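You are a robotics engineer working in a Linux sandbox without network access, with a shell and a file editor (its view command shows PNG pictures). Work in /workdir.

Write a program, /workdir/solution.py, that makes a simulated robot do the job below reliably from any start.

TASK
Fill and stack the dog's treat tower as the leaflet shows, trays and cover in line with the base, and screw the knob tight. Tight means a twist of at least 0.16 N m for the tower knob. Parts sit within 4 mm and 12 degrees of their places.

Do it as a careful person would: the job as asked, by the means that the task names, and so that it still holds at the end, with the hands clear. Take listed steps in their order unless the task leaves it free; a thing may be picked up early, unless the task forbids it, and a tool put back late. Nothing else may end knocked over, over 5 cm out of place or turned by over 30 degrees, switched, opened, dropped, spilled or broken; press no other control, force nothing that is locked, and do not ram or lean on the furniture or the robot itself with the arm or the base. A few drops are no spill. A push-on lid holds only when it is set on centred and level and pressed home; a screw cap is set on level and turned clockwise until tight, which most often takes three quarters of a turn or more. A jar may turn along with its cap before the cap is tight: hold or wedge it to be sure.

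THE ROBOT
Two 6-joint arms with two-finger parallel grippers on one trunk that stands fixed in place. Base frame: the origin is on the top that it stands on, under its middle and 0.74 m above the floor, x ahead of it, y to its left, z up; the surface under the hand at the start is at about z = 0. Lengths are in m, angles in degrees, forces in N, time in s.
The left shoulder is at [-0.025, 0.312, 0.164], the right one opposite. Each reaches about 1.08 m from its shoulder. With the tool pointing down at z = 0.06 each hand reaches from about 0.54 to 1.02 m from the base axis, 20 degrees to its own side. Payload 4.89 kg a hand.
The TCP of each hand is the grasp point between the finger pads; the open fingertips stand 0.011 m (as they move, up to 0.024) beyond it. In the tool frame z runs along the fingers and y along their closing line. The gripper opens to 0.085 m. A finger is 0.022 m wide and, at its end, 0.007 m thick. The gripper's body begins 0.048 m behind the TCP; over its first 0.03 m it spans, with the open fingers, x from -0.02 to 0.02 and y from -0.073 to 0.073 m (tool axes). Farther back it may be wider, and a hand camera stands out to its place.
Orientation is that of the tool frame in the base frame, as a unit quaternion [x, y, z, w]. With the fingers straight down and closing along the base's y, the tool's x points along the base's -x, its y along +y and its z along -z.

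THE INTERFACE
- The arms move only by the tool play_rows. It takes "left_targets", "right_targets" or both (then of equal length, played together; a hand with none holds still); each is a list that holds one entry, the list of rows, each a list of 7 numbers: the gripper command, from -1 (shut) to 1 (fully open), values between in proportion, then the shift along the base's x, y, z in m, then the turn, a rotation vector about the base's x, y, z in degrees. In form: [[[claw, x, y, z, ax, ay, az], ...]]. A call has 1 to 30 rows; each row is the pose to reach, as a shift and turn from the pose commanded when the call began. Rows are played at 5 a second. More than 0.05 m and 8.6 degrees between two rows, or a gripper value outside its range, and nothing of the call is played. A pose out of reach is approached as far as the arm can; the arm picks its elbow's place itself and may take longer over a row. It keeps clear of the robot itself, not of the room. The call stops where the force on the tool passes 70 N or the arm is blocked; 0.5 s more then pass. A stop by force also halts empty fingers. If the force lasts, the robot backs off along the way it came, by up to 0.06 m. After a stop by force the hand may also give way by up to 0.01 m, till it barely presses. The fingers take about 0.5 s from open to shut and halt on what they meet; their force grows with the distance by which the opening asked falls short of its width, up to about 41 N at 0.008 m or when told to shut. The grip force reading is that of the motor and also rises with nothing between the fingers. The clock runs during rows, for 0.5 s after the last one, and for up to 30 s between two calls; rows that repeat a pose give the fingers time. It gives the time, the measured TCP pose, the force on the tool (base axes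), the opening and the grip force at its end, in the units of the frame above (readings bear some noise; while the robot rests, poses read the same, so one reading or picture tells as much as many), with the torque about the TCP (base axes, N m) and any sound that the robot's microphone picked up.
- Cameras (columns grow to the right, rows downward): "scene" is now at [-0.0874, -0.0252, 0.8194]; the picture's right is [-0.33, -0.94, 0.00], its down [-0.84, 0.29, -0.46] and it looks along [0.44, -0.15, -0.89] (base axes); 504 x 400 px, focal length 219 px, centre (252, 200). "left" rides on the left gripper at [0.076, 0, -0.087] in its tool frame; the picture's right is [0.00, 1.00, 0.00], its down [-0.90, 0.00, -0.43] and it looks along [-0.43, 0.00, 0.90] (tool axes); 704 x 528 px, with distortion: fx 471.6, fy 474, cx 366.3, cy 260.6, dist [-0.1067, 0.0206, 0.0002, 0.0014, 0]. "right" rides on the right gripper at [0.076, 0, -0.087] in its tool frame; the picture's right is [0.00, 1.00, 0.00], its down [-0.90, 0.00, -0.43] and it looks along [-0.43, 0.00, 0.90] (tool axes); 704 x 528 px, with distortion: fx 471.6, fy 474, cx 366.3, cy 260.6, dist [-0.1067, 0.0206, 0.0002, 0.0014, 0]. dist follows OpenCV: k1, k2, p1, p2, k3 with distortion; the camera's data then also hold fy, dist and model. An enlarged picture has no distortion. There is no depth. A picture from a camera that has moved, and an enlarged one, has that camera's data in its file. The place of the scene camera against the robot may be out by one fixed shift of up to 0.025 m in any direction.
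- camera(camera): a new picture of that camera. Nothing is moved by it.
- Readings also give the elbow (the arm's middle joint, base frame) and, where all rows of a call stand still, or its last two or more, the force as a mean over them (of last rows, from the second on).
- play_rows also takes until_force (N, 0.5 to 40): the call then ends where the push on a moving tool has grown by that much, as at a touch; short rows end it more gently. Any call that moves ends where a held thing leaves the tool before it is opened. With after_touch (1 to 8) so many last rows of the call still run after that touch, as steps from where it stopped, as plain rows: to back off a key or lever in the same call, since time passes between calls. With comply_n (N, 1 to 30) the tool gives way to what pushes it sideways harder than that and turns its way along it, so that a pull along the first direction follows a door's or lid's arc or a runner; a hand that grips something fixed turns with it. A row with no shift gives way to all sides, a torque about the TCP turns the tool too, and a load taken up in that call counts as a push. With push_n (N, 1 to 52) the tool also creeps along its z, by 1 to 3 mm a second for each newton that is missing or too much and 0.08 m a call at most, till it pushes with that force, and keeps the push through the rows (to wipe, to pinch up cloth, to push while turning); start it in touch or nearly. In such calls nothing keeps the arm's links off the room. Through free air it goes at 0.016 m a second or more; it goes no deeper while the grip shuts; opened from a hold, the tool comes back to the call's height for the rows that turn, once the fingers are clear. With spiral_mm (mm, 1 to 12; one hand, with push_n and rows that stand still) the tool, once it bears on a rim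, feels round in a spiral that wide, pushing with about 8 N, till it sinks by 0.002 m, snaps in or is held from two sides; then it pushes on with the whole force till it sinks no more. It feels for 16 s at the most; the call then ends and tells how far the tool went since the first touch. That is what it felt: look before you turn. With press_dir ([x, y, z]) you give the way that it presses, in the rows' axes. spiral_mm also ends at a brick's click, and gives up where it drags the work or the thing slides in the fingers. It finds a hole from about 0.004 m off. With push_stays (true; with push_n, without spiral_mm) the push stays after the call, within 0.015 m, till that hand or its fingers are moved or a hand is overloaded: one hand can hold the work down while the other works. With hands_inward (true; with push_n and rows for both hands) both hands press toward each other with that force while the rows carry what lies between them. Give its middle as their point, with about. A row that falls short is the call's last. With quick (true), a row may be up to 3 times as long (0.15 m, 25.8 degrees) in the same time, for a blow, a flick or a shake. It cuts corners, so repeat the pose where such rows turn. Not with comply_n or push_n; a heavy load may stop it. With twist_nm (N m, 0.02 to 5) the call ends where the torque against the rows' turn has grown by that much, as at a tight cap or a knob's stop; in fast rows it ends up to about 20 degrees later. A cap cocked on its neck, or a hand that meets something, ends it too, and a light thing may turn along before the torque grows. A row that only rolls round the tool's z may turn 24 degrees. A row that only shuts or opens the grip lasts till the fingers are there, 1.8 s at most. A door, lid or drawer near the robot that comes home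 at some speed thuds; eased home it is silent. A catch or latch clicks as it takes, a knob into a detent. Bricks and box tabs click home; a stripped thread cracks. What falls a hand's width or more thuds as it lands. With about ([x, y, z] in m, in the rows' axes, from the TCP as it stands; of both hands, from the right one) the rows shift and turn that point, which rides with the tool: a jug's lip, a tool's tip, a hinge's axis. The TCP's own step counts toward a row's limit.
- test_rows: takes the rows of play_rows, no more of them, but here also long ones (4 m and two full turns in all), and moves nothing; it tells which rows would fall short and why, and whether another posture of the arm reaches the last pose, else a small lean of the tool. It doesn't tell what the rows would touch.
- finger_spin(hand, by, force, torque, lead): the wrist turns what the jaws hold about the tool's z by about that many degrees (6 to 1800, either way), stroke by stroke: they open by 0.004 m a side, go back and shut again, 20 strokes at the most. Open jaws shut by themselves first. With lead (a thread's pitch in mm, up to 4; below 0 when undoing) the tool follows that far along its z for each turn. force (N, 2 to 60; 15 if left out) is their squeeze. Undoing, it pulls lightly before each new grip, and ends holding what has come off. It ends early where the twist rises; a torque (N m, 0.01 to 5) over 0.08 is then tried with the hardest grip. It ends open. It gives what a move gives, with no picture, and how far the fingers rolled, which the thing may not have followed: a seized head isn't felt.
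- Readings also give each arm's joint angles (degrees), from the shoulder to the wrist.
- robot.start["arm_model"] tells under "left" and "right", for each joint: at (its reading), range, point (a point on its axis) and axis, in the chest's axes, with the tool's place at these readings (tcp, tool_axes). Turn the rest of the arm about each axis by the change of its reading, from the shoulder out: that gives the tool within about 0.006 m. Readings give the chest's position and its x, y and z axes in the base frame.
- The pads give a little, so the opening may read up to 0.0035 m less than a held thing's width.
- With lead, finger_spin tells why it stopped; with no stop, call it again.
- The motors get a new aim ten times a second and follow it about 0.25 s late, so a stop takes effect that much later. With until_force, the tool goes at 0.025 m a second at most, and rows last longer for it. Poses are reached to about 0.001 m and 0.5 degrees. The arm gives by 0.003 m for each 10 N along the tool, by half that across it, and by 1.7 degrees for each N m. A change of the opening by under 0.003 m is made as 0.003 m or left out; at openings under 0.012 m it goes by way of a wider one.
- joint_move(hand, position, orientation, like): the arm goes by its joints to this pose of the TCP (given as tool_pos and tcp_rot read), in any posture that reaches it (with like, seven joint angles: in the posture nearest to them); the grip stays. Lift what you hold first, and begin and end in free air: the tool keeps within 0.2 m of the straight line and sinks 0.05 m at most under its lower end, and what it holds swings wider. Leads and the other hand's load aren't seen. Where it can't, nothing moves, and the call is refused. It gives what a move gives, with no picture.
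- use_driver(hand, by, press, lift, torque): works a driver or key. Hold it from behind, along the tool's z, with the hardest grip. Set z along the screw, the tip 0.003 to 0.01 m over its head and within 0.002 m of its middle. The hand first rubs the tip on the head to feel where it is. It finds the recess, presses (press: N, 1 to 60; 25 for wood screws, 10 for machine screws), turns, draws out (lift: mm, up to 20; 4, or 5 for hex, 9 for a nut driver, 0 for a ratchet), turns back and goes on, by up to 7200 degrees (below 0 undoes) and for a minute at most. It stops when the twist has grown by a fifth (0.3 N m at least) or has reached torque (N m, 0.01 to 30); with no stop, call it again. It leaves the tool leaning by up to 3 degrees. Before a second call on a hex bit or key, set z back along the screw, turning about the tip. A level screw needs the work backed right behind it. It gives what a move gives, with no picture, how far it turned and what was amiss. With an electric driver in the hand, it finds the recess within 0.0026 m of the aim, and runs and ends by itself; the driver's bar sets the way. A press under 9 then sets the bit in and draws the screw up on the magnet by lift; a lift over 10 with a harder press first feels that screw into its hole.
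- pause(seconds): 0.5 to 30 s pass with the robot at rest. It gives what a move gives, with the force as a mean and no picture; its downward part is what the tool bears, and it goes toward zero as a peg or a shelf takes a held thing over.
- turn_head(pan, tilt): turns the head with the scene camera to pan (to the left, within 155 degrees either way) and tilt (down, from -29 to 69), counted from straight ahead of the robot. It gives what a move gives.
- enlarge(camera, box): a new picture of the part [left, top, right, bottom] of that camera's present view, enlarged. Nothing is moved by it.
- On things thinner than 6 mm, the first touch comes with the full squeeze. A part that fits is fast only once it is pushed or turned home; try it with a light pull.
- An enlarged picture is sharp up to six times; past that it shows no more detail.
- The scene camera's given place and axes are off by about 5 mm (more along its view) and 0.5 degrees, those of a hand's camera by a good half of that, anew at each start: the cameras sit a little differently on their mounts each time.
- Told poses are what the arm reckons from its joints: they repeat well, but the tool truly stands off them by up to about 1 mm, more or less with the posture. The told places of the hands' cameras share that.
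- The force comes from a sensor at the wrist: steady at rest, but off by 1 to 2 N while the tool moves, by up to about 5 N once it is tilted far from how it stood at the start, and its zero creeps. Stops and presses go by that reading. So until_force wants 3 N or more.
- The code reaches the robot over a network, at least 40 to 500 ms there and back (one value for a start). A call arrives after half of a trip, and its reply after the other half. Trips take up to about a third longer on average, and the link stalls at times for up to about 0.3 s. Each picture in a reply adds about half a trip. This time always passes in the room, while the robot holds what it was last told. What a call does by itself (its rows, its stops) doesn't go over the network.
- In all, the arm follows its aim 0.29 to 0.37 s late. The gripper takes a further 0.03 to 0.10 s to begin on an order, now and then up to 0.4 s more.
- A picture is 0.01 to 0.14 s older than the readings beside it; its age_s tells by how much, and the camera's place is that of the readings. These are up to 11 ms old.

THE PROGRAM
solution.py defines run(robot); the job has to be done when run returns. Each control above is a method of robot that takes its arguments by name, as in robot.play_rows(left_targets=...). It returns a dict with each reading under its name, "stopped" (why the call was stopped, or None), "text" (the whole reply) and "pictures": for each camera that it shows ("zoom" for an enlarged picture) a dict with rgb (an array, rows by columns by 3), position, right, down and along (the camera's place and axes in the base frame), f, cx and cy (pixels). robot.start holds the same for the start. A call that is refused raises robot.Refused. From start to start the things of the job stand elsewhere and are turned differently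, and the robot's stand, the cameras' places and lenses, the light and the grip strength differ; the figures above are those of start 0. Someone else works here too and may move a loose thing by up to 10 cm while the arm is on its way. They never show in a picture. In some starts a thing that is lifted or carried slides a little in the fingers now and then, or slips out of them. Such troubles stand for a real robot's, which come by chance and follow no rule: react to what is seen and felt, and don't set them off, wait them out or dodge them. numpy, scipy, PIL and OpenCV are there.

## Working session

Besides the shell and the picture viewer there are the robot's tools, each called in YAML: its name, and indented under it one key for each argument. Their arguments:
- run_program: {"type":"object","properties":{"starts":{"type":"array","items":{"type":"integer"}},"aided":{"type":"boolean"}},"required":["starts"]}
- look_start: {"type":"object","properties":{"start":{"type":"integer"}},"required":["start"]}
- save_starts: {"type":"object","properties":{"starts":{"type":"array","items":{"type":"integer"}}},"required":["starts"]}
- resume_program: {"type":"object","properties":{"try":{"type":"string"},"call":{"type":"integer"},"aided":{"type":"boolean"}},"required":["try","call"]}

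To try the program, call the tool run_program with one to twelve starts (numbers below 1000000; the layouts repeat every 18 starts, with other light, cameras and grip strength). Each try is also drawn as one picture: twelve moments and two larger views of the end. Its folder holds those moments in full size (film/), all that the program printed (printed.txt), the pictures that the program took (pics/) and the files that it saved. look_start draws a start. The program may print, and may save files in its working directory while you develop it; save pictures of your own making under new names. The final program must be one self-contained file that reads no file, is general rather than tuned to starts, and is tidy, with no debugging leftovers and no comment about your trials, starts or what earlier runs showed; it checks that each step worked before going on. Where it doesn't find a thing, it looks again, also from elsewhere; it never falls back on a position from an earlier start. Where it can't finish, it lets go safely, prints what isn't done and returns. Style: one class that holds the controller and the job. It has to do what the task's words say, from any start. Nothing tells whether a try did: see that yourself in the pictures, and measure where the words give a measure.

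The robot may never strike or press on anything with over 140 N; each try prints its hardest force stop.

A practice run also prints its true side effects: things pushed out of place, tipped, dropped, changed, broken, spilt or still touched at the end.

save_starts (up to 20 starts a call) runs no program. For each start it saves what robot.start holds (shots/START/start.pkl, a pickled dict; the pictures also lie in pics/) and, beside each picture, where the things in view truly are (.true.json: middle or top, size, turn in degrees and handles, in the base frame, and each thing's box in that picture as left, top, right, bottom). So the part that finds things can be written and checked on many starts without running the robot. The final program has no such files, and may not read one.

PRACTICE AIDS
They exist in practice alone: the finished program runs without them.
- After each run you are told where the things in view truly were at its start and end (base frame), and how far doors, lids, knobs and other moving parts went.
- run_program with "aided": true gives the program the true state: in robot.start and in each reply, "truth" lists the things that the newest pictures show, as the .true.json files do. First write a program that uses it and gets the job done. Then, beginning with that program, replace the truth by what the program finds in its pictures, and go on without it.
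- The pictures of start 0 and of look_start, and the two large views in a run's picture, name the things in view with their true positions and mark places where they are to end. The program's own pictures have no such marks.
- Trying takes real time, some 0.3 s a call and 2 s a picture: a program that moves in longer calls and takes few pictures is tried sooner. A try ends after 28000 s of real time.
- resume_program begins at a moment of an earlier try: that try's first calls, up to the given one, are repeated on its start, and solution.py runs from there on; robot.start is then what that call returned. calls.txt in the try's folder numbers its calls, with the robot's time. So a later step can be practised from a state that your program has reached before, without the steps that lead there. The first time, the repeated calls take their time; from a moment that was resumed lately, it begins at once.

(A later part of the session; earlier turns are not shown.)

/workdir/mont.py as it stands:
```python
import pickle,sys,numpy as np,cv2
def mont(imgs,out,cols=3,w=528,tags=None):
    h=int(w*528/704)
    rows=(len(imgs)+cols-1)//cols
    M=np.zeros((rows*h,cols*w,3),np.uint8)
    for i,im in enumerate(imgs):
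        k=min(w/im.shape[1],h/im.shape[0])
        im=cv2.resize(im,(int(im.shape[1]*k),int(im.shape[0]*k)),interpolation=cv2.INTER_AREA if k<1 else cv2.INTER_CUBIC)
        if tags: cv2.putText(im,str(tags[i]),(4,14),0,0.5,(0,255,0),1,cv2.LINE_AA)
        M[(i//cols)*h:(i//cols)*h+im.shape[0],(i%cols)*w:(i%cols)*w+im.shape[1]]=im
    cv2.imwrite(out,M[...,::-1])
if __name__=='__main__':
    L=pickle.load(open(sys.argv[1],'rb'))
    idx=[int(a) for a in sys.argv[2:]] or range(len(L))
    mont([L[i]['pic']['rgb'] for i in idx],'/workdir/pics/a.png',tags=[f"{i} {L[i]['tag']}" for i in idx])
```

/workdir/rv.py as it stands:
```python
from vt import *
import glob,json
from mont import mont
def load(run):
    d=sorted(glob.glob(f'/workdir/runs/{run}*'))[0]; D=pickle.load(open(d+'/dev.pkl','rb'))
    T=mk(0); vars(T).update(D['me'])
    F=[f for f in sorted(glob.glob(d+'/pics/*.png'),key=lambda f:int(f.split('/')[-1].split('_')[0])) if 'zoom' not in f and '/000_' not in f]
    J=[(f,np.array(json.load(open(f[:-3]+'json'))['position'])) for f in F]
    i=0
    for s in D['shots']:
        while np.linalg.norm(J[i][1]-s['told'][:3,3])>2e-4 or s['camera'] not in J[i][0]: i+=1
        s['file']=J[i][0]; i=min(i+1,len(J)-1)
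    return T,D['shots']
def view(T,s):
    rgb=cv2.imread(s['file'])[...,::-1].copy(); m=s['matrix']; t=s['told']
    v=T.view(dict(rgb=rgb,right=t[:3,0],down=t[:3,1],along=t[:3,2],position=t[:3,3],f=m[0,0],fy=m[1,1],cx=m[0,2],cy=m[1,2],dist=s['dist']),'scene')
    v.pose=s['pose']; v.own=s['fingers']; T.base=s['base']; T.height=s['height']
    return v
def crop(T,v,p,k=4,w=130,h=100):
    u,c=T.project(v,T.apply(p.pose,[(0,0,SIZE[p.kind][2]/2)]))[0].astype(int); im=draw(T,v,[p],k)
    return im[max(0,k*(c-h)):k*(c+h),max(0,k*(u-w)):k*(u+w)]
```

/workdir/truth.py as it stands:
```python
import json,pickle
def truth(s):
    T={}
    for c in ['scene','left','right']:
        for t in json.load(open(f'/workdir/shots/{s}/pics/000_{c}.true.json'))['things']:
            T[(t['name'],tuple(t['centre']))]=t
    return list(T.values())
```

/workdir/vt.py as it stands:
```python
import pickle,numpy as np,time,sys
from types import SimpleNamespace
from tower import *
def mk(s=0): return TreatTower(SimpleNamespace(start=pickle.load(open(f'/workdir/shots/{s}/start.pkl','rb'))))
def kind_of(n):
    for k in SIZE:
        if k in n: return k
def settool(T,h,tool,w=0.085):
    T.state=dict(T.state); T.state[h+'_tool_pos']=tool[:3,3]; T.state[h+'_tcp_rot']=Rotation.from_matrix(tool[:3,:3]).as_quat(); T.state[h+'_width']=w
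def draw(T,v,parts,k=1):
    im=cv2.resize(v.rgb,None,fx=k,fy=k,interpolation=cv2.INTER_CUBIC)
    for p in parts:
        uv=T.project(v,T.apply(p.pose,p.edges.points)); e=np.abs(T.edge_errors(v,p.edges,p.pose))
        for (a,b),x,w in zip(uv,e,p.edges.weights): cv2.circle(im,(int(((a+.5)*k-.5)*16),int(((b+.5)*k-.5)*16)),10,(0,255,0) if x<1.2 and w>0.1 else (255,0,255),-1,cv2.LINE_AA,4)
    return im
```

```bash
cd /workdir && cat tv.py && cat tr.py && ls
```

```text
"""top views of the tower after each release, for unaided runs; base pose fitted from the layout's truth"""
from rv import *
import sys
from truth import truth
T=mk(0); rows=[]
for d in sorted(glob.glob(f'runs/{sys.argv[1]}_start*')):
    s=int(d.split('start')[1]); b=[t for t in truth(s%18) if 'base' in t['name']][0]; B=T.pose(*b['centre'][:2],0,b['yaw'])
    F=sorted((f for f in glob.glob(d+'/pics/*.json') if re.search('_(left|right)',f) and 'true' not in f),key=lambda f:int(f.split('/')[-1].split('_')[0])) if (re:=__import__('re')) else 0
    ims=[]
    for f in F:
        J=json.load(open(f)); R=np.c_[J['right'],J['down'],J['along']]; p=np.array(J['position'])
        M=np.c_[[0,1,0],[-.903,0,-.43],[-.43,0,.903]]; Rt=R@M.T; tcp=p-Rt@[.076,0,-.087]
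        if abs(tcp[2]-.223)<.0035 and np.linalg.norm(tcp[:2]-B[:2,3])<.13 and int(f.split('/')[-1].split('_')[0])>int(sys.argv[2]):
            rgb=cv2.imread(f[:-4]+'png')[...,::-1].copy(); v=T.view(dict(J,rgb=rgb),'scene')
            z=min(.047+.023*(len(ims)//3),.116)
            g=np.stack(np.broadcast_arrays(np.arange(-.11,.11,.0008),np.arange(-.036,.036,.0008)[:,None],z),-1)
            ims.append(T.sample(rgb,T.project(v,T.apply(B,g.reshape(-1,3)).reshape(g.shape))))
    print(s,len(ims)); keep=[im for i,im in enumerate(ims[:12]) if i%3]
    row=np.hstack(keep); cv2.putText(row,str(s),(2,14),0,.5,(255,255,255),2); rows.append(row)
cv2.imwrite('pics/a.png',np.vstack(rows)[...,::-1])
"""the hand pictures before each retry of an unaided run"""
from rv import *
import sys,re
tiles=[]
for d in sorted(glob.glob(f'runs/{sys.argv[1]}_start*')):
    s=int(d.split('start')[1])
    F=sorted((f for f in glob.glob(d+'/pics/*.json') if 'true' not in f and 'zoom' not in f),key=lambda f:int(f.split('/')[-1].split('_')[0]))
    def tcp(f):
        J=json.load(open(f)); R=np.c_[J['right'],J['down'],J['along']]
        return np.array(J['position'])-R@np.c_[[0,1,0],[-.903,0,-.43],[-.43,0,.903]].T@[.076,0,-.087]
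    sc=[i for i,f in enumerate(F) if 'scene' in f and '/000' not in f][2:]
    for i in sc:
        j=i-1
        while tcp(F[j])[2]>.21 and (abs(tcp(F[j])[2]-.27)<.004 or abs(tcp(F[j])[2]-.213)<.004 or abs(tcp(F[j])[2]-.217)<.003): j-=1
        ims=[]
        for f in (F[j-1],F[j]):
            im=cv2.resize(cv2.imread(f[:-4]+'png'),(320,240)); cv2.putText(im,f"{s} {f.split('/')[-1][:-5]} z{tcp(f)[2]:.3f}",(2,16),0,.55,(0,255,255),2); ims.append(im)
        tiles.append(np.hstack(ims))
tiles+=[tiles[0]*0]*(-len(tiles)%3)
cv2.imwrite('pics/a.png',np.vstack([np.hstack(tiles[i:i+3]) for i in range(0,len(tiles),3)]))
__pycache__
b1.py
bare.pkl
build.sh
by.py
c1.py
c2.py
c3.py
cal1.py
cal2.py
cal3.py
chk.py
col1.py
col2.py
col3.py
colours.pkl
d1.py
d2.py
dd.py
devlib.py
e.py
e1.py
ed.py
exp1.py
exp2.py
exp3.py
exp4.py
exp5.py
exp6.py
f1.py
f2.py
final.py
final_034.py
final_044.py
geo.py
h1.py
h2.py
h3.py
harness.py
k1.py
k2.py
k3.py
k4.py
k5.py
lf.py
lf10.py
lf11.py
lf12.py
lf13.py
lf2.py
lf3.py
lf4.py
lf5.py
lf6.py
lf7.py
lf8.py
lf9.py
lg.sh
list_truth.py
m1.py
mc1.py
mc2.py
mc2.txt
mkfinal.py
mont.py
n1.py
n2.py
n3.py
n4.py
n5.py
n6.py
n7.py
p1.py
p2.py
p3.py
p4.py
p5.py
pc1.py
pc2.pkl
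pc2.py
pics
pm.py
ps.py
q.py
q1.py
r1.py
r2.py
resume.txt
runs
rv.py
s1.py
s2.py
s3.py
sh1.py
shots
sl.py
slips.py
solution.py
src
src_021
src_023
src_028
src_029
src_030
src_031
src_036
src_037
src_040
src_044
st85.pkl
start0
t1.py
t2.py
t3.py
t4.py
tl.py
tower.py
tr.py
truth.py
tv.py
u1.py
u2.py
u3.py
vt.py
```

```bash
cd /workdir && ls runs | grep 045 && cat runs/045_start301/printed.txt | tail -40; ls runs/045_start301; sed -i 's/B=T.pose(\*b\[.centre.\]\[:2\],0,b\[.yaw.\])/B=T.pose(*b["centre"][:2],0,b["yaw"])/' tv.py; python3 tv.py 045 100; cp pics/a.png pics/tv045.png; python3 tr.py 045; cp pics/a.png pics/tr045.png
```

```text
045_start212
045_start213
045_start214
045_start215
045_start216
045_start217
045_start300
045_start301
045_start302
045_start303
045_start304
045_start305
The tower is filled and stacked, and its knob is tight.
calls.txt
film
film.png
pics
printed.txt
solution.py
212 18
213 18
214 18
215 18
216 18
217 18
300 18
301 13
302 18
303 18
304 18
305 18
```

View /workdir/pics/tv045.png

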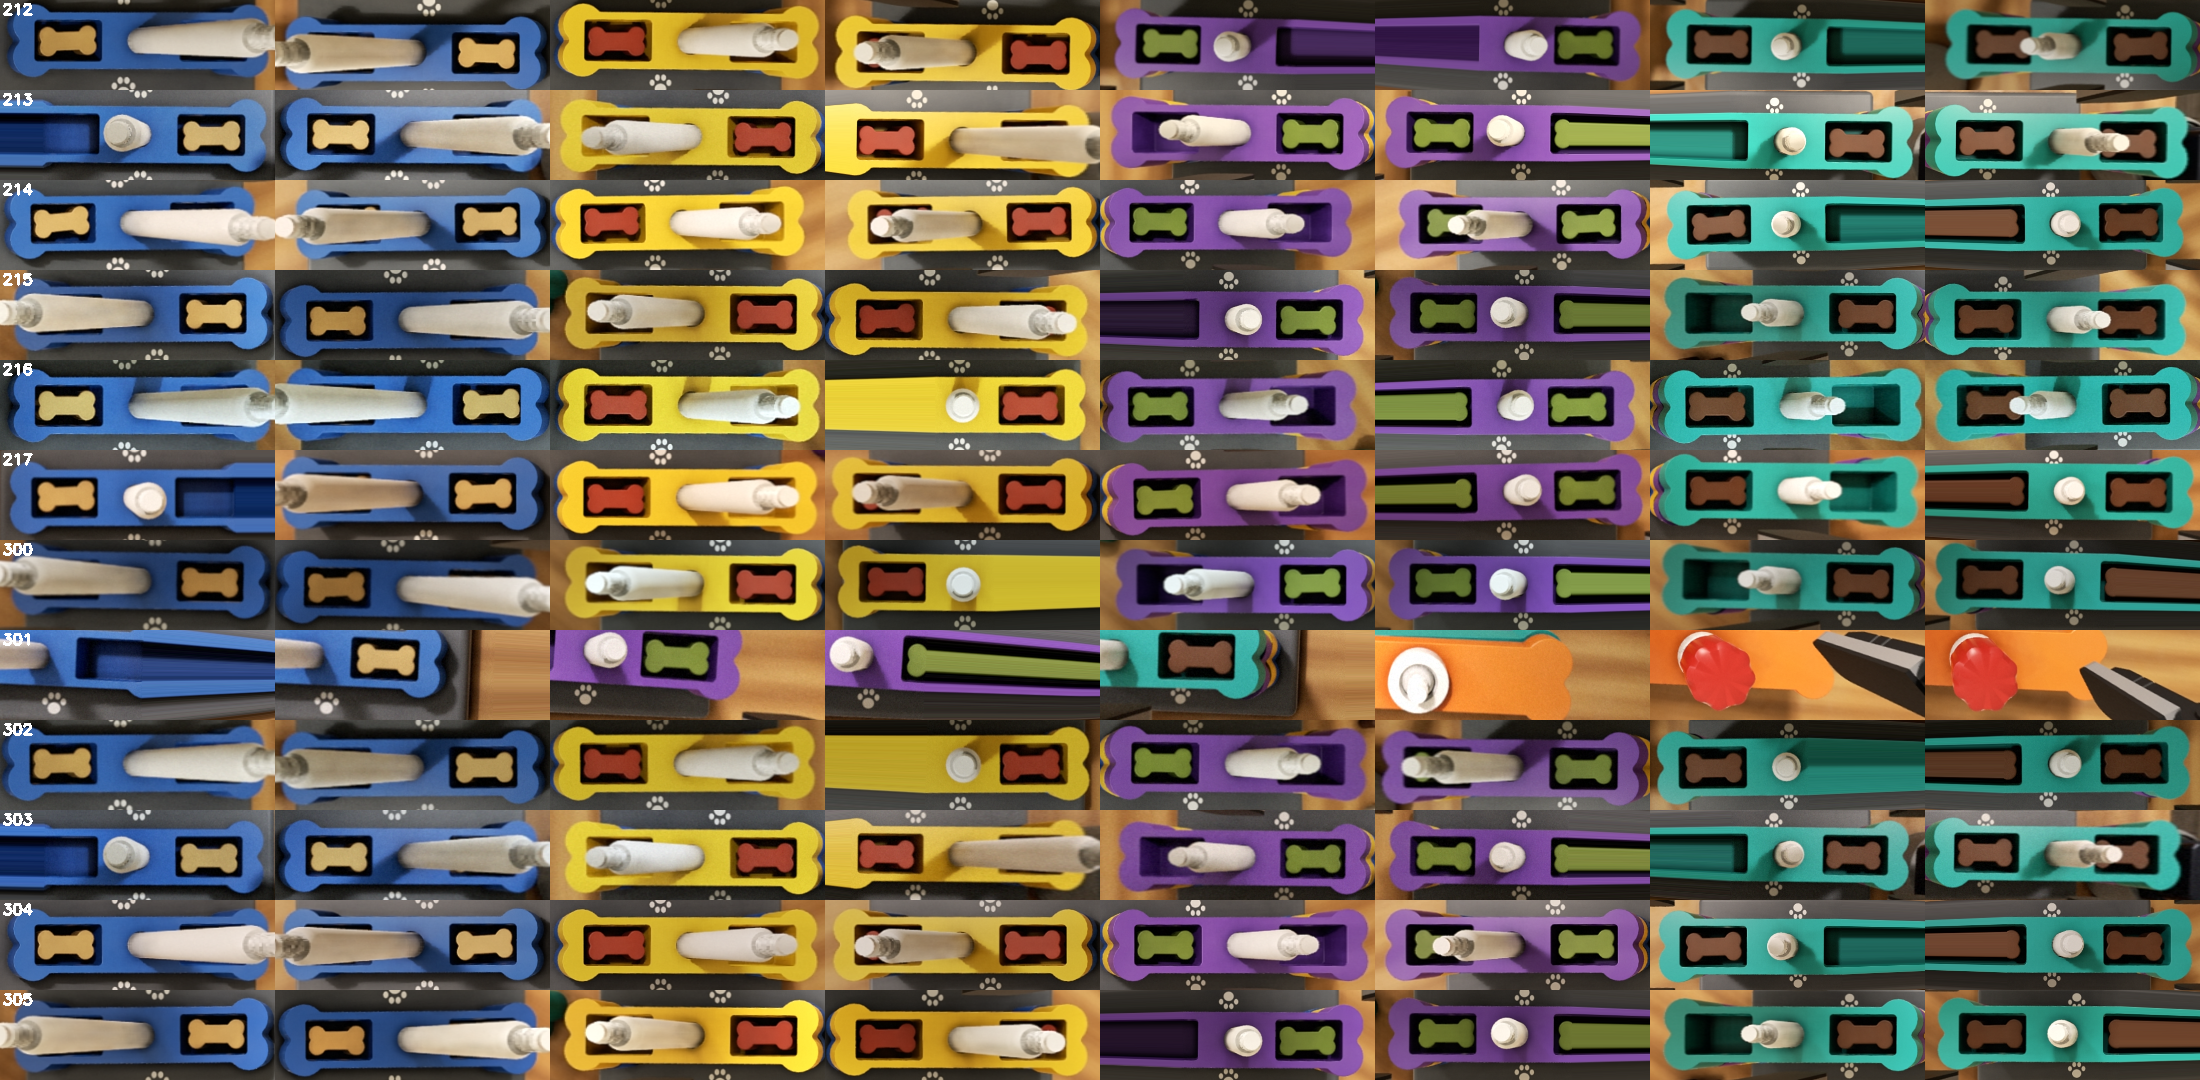

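View /workdir/pics/tr045.png

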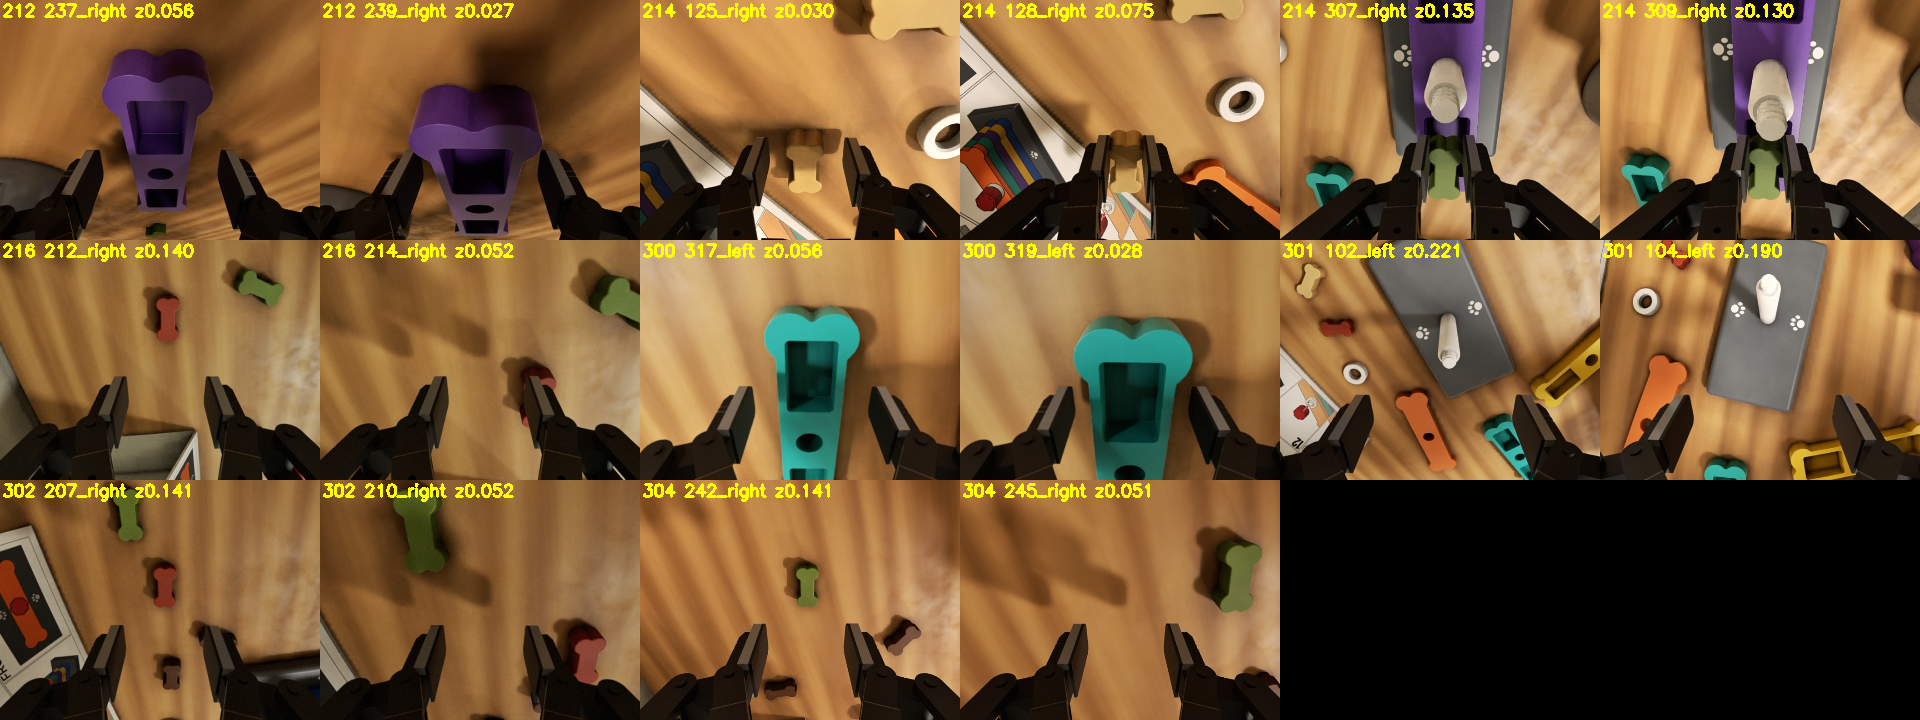

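View /workdir/runs/045_start301/film.png

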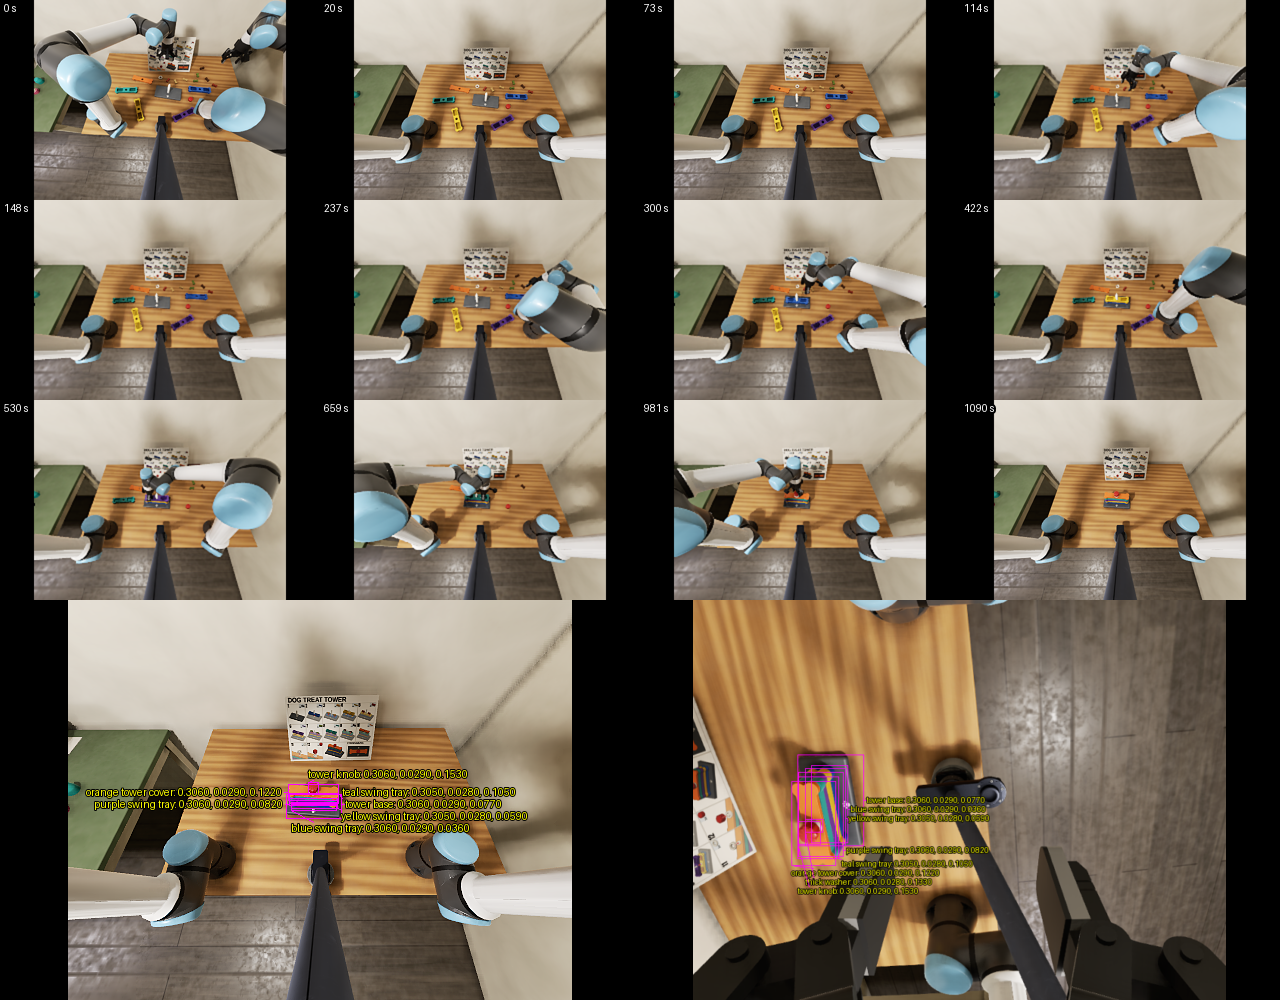

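```bash
cd /workdir && sed -e 's/^    F=sorted/    B[:2,3]=[.306,.029]\n    F=sorted/' -e "s/_start\*'/_start301'/" -e "s#pics/a.png#pics/tv301.png#" tv.py > tv301.py && python3 tv301.py 045 100; for p in "212 236 246" "214 124 136" "214 306 316" "300 316 326" "301 96 112"; do set -- $p; echo "== $1"; awk -v a=$2 -v b=$3 '$1+0>=a && $1+0<=b' runs/045_start$1/calls.txt | cut -c1-230; done
```

```text
301 19
== 212
236 594.1 s play_rows
237 601.0 s play_rows
238 601.5 s camera
239 604.4 s play_rows
240 604.9 s camera
241 608.5 s play_rows
242 608.9 s camera
243 611.2 s play_rows
244 613.5 s play_rows
245 613.9 s camera
246 621.0 s play_rows
== 214
124 263.7 s enlarge
125 264.0 s enlarge
126 264.4 s enlarge
127 264.7 s enlarge
128 265.0 s enlarge
129 265.4 s enlarge
130 265.7 s enlarge
131 266.1 s enlarge
132 266.4 s enlarge
133 297.7 s play_rows
134 299.0 s play_rows
135 299.2 s camera
136 304.3 s play_rows
== 214
306 678.5 s play_rows
307 679.7 s play_rows
308 679.9 s camera
309 685.0 s play_rows
310 685.2 s camera
311 690.3 s play_rows
312 690.5 s camera
313 716.1 s play_rows
314 716.3 s camera
315 718.8 s play_rows
316 719.2 s camera
== 300
316 794.9 s camera
317 798.5 s play_rows
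318 798.9 s camera
319 801.3 s play_rows
320 803.6 s play_rows
321 804.0 s camera
322 810.6 s play_rows
323 811.1 s camera
324 814.2 s play_rows
325 816.0 s play_rows
326 816.4 s camera
== 301
96 198.3 s enlarge
97 198.6 s enlarge
98 198.9 s enlarge
99 199.3 s enlarge
100 199.6 s enlarge
101 199.9 s enlarge
102 200.3 s enlarge
103 200.6 s enlarge
104 237.0 s play_rows
105 237.2 s camera
106 239.8 s play_rows
107 240.0 s camera
108 243.3 s play_rows
109 243.5 s camera
110 245.9 s play_rows
111 248.0 s play_rows
112 248.2 s camera
```

View /workdir/pics/tv301.png

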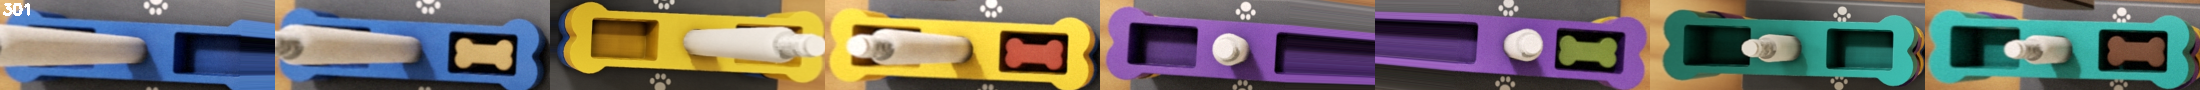

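```bash
cd /workdir && python3 tv301.py 045 125; cat > sq.py <<'E'
from rv import *
import sys
rows=[]
for s,a,b in ((212,233,246),(214,121,134),(214,303,316),(300,313,326)):
    F=sorted((f for f in glob.glob(f'runs/045_start{s}/pics/*.json') if 'true' not in f and 'zoom' not in f),key=lambda f:int(f.split('/')[-1].split('_')[0]))
    ims=[]
    for f in F:
        n=int(f.split('/')[-1].split('_')[0])
        if a<=n<=b+6:
            J=json.load(open(f)); R=np.c_[J['right'],J['down'],J['along']]
            t=np.array(J['position'])-R@np.c_[[0,1,0],[-.903,0,-.43],[-.43,0,.903]].T@[.076,0,-.087]
            im=cv2.resize(cv2.imread(f[:-4]+'png'),(272,204)); cv2.putText(im,f"{s} {f.split('/')[-1][:-5]} z{t[2]:.3f}",(2,16),0,.5,(0,255,255),2); ims.append(im)
    ims=(ims+[ims[0]*0]*8)[:7]; rows.append(np.hstack(ims))
cv2.imwrite('pics/sq.png',np.vstack(rows))
E
python3 sq.py; ls runs/045_start212/pics | grep png | awk -F_ '$1>=230 && $1<=250' | tr '\n' ' '; head -5 runs/045_start212/calls.txt; ls runs/045_start212/pics | grep png | head -5
```

```text
301 18
231_right.png 235_right.png 237_right.png 239_right.png 243_right.png 245_right.png 249_scene.png 250_zoom.png 1 1.3 s turn_head
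2 3.5 s play_rows
3 5.6 s play_rows
4 12.7 s play_rows
5 15.0 s play_rows
000_left.png
000_right.png
000_scene.png
011_scene.png
012_zoom.png
```

View /workdir/pics/tv301.png

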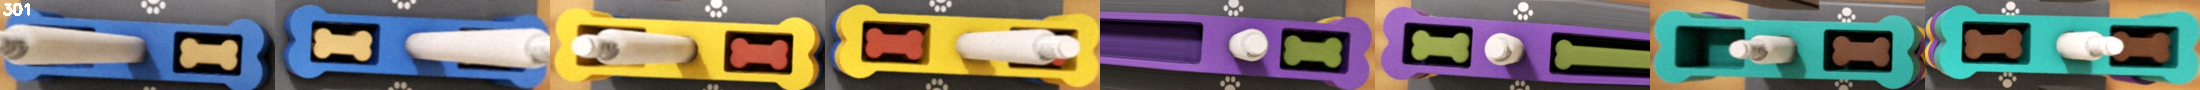

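View /workdir/pics/sq.png

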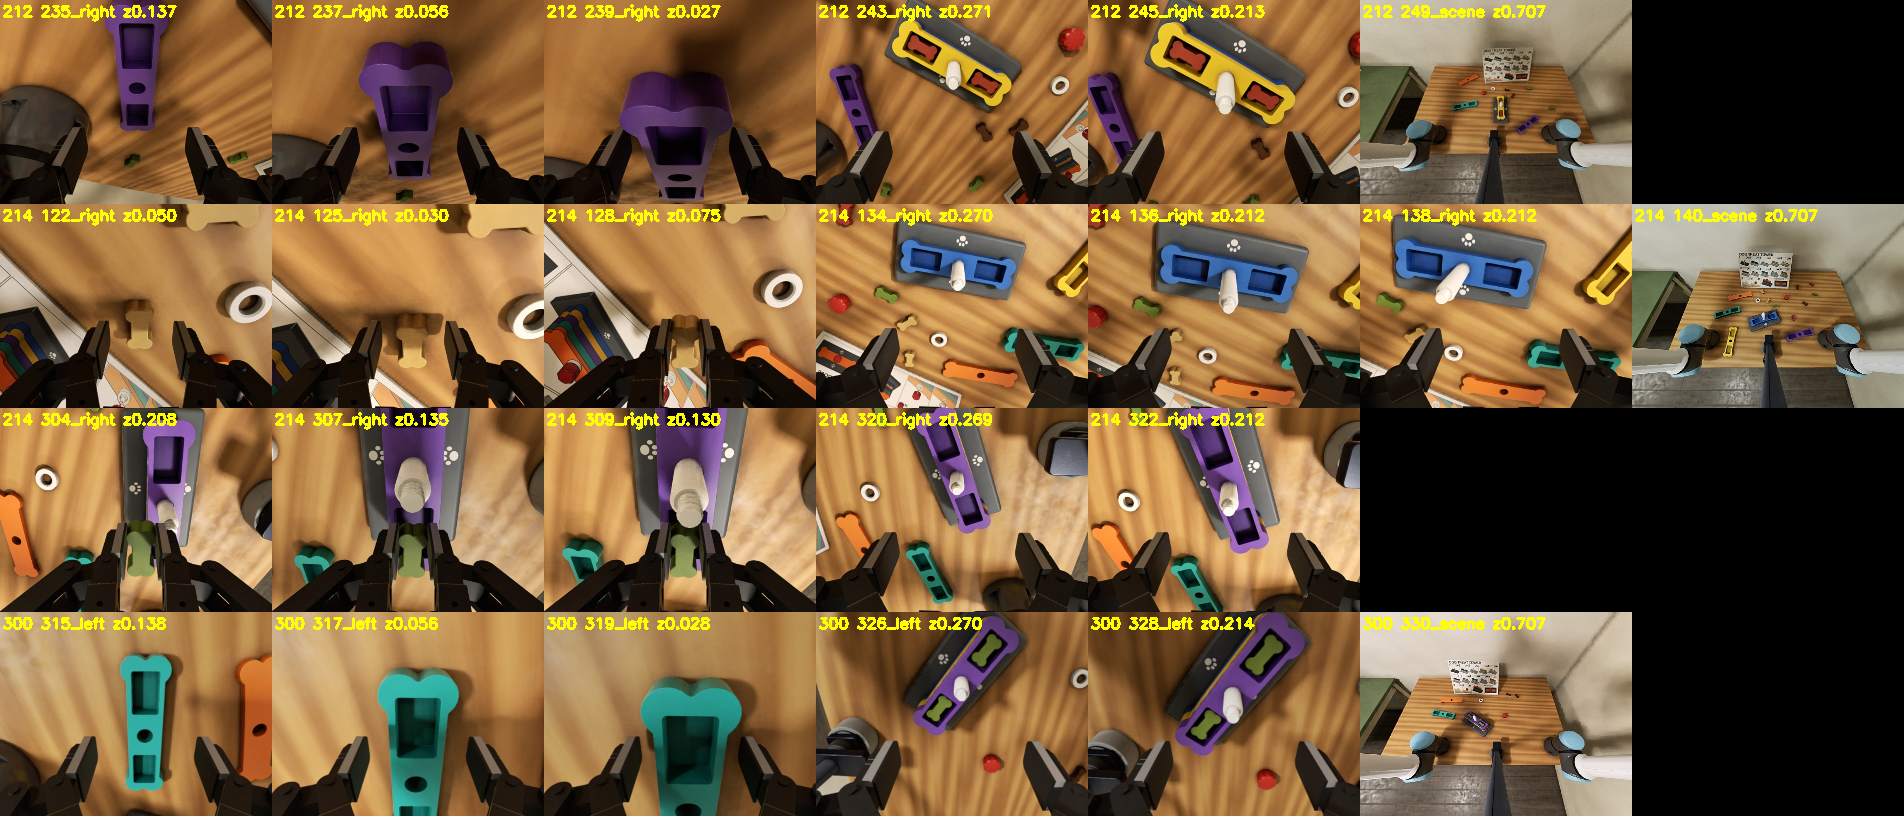

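```bash
cd /workdir && ls runs/045_start214/pics | grep png | awk -F_ '$1>=295 && $1<=350' | tr '\n' ' '; echo; awk '$1+0>=310 && $1+0<=345' runs/045_start214/calls.txt; grep -n "def " solution.py
```

```text
295_right.png 297_right.png 299_right.png 302_right.png 304_right.png 307_right.png 309_right.png 320_right.png 322_right.png 324_right.png 327_scene.png 328_zoom.png 329_zoom.png 330_zoom.png 331_zoom.png 332_zoom.png 333_zoom.png 334_zoom.png 335_zoom.png 336_zoom.png 337_zoom.png 338_zoom.png 339_zoom.png 340_zoom.png 341_zoom.png 342_zoom.png 346_right.png 348_right.png 350_right.png 
310 685.2 s camera
311 690.3 s play_rows
312 690.5 s camera
313 716.1 s play_rows
314 716.3 s camera
315 718.8 s play_rows
316 719.2 s camera
317 722.0 s play_rows
318 722.2 s camera
319 724.2 s play_rows
320 726.3 s play_rows
321 726.5 s camera
322 733.8 s play_rows
323 734.0 s camera
324 736.4 s play_rows
325 738.5 s play_rows
326 738.7 s camera
327 740.6 s play_rows
328 743.1 s play_rows
329 744.8 s play_rows
330 747.4 s play_rows
331 747.6 s camera
332 755.1 s play_rows
333 755.3 s camera
334 757.8 s play_rows
335 758.0 s camera
336 760.9 s play_rows
337 761.1 s camera
338 763.0 s play_rows
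339 765.1 s play_rows
340 765.3 s camera
341 768.9 s play_rows
342 769.2 s camera
343 771.6 s play_rows
344 773.7 s play_rows
345 773.9 s camera
102:    def __init__(self, robot):
127:    def pose(x=0.0, y=0.0, z=0.0, yaw=0.0, pitch=0.0):
135:    def nudge(step):
143:    def apply(pose, points):
147:    def yaw(pose):
151:    def wrap(angle, period=360.0):
155:    def apart(a, b):
159:    def raised(self, pose, by):
162:    def level(self, pose, z=0.0):
168:    def joints(self, hand, tools):
191:    def bent(self, hand, tools, angles):
200:    def arm_spheres(self, hand, arm):
202:        def chain(start, end, count, radius):
218:    def hand_spheres(self, opening, load=None):
236:    def box(self, frame, length, width, bottom, top):
241:    def outside(points, box):
246:    def part_box(self, kind, pose):
249:    def tower_boxes(self, base=None):
257:    def fixed_boxes(self):
268:    def clearance(self, hand, tools, opening, load=None, boxes=(), floor=-np.inf):
276:        def gap(a, b):
281:        def whole(name, posture, poses, spheres):
298:    def room_in(self, hand, tool, opening, load=None):
302:    def to_polar(self, hand, tool):
315:    def from_polar(self, hand, polar):
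325:    def polar_length(a, b):
331:    def route(self, hand, start, goal, opening, load=None):
333:        def room(tools):
336:        def clear(i, j):
368:    def park_pose(self, hand):
373:    def other(hand):
378:    def told(self, hand):
385:    def tool(self, hand):
388:    def width(self, hand):
391:    def span(self, hand):
395:    def play(self, hand, tools, **options):
418:    def eased(length, step):
424:    def line(self, start, goal, shares):
431:    def slide(self, hand, goal, step=0.02, **options):
438:    def travel(self, hand, goal):
453:    def grip(self, hand, opening):
459:    def park(self, hand):
464:    def park_both(self):
468:    def use(self, hand):
473:    def lower(self, hand, goal, force, gently=0.005):
484:    def outline(kind):
488:        def oval(x, y, a, b, step):
494:        def oblong(x, a, b, step, corner):
499:        def bone(x, y, radius, waist, step):
541:    def own_boxes(self, hand):
553:    def view(self, picture, camera):
571:    def look(self, camera):
575:    def project(view, points, camera=None):
586:    def sample(image, pixels):
589:    def in_sight(self, view, points, blockers=()):
600:    def hiders(self, kind, pose, blockers):
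604:    def match_edges(self, view, kind, pose, reach, blockers=()):
634:    def edge_errors(self, edges, pose, camera=None):
638:    def fit(self, views, kind, guess, reach=0.003, freedom=LYING, blockers=()):
647:        def misfit(shares):
669:    def edge_field(self, view, plane, cell, blockers):
678:    def search(self, views, kind, centre, radius, freedom=LYING, blockers=(), rise=0.0, pitch=0.0):
717:    def colours(self, view, part, blockers):
719:        def traits(rgb):
741:    def map_room(self, view):
771:    def scene_tiles(self):
785:    def gather(self, tiles, kinds, freedom=LYING):
802:    def overlap(self, a, b):
807:    def survey(self):
816:    def missing(self, like):
820:    def mirage(self, part):
825:    def among(things, like):
829:    def hovers(self, point):
840:    def look_from(self, tool):
844:    def look_down(self, point):
850:    def look_round(self, step, site):
873:    def sweep(self, kind, colour, near, freedom=LYING):
889:    def like(self, part, pose):
894:    def pockets_show(self, view, pose):
902:    def suits(self, view, part, colour, blockers=(), leeway=0.2):
907:    def spot(self, view, kind, colour, pose, radius, blockers=(), freedom=LYING, leeway=0.2):
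917:    def distance(self, kind, a, b):
922:    def calibrate(self, hand):
945:        def base_pose(x):
948:        def errors(x):
960:    def get_bearings(self):
981:    def grasp(self, grip, lean=0.0):
988:    def lowest(self, tool, opening):
994:    def rises(self, tool, heights):
997:    def descent(self, place, load):
1002:    def room_at(self, hand, place, load):
1007:    def at_tower(self, place):
1010:    def plans(self, part, target, grips, failed):
1044:    def loose_boxes(self, but=None):
1047:    def free_place(self, part):
1051:        def merit(place):
1061:    def headroom(self, hand, tool, heights, opening, load):
1066:    def lifted(self, hand, tool, load):
1073:    def choose(self, parts, target, grips, failed):
1083:    def approach(self, tool, heights):
1086:    def take(self, plan):
1114:    def holding(self):
1117:    def check_hold(self, view):
1139:    def load_boxes(self):
1142:    def sight_base(self, view, over):
1146:        def merit(tool):
1157:    def measure_base(self, view):
1163:    def carry(self, plan):
1173:    def line_up(self, place, height):
1187:    def let_go(self, by=0.014):
1197:    def set_down(self, place):
1209:    def thread(self, place):
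1228:    def drop_in(self, place, tray):
1242:    def spin(self, by):
1247:    def twist(self):
1262:    def start_thread(self, place):
1270:    def reach_knob(self, seen):
1275:        def ease(tool):
1285:    def tighten(self, step, seen):
1304:    def steps(self):
1308:        def add(kind, colour, place, tray=None):
1322:    def find(self, step):
1328:    def in_pocket(self, view, colour, place, blockers):
1334:    def placed(self, view, step):
1351:    def in_line(self, step, seen):
1356:    def lies_flat(self, part, height):
1359:    def move_aside(self, part, failed):
1374:    def put_right(self, step):
1396:    def bring(self, step, parts):
1418:    def do(self, step, again):
1439:    def withdraw(self):
1449:    def persist(self, action):
1459:    def build(self):
1467:    def run(self):
1484:def run(robot):
```

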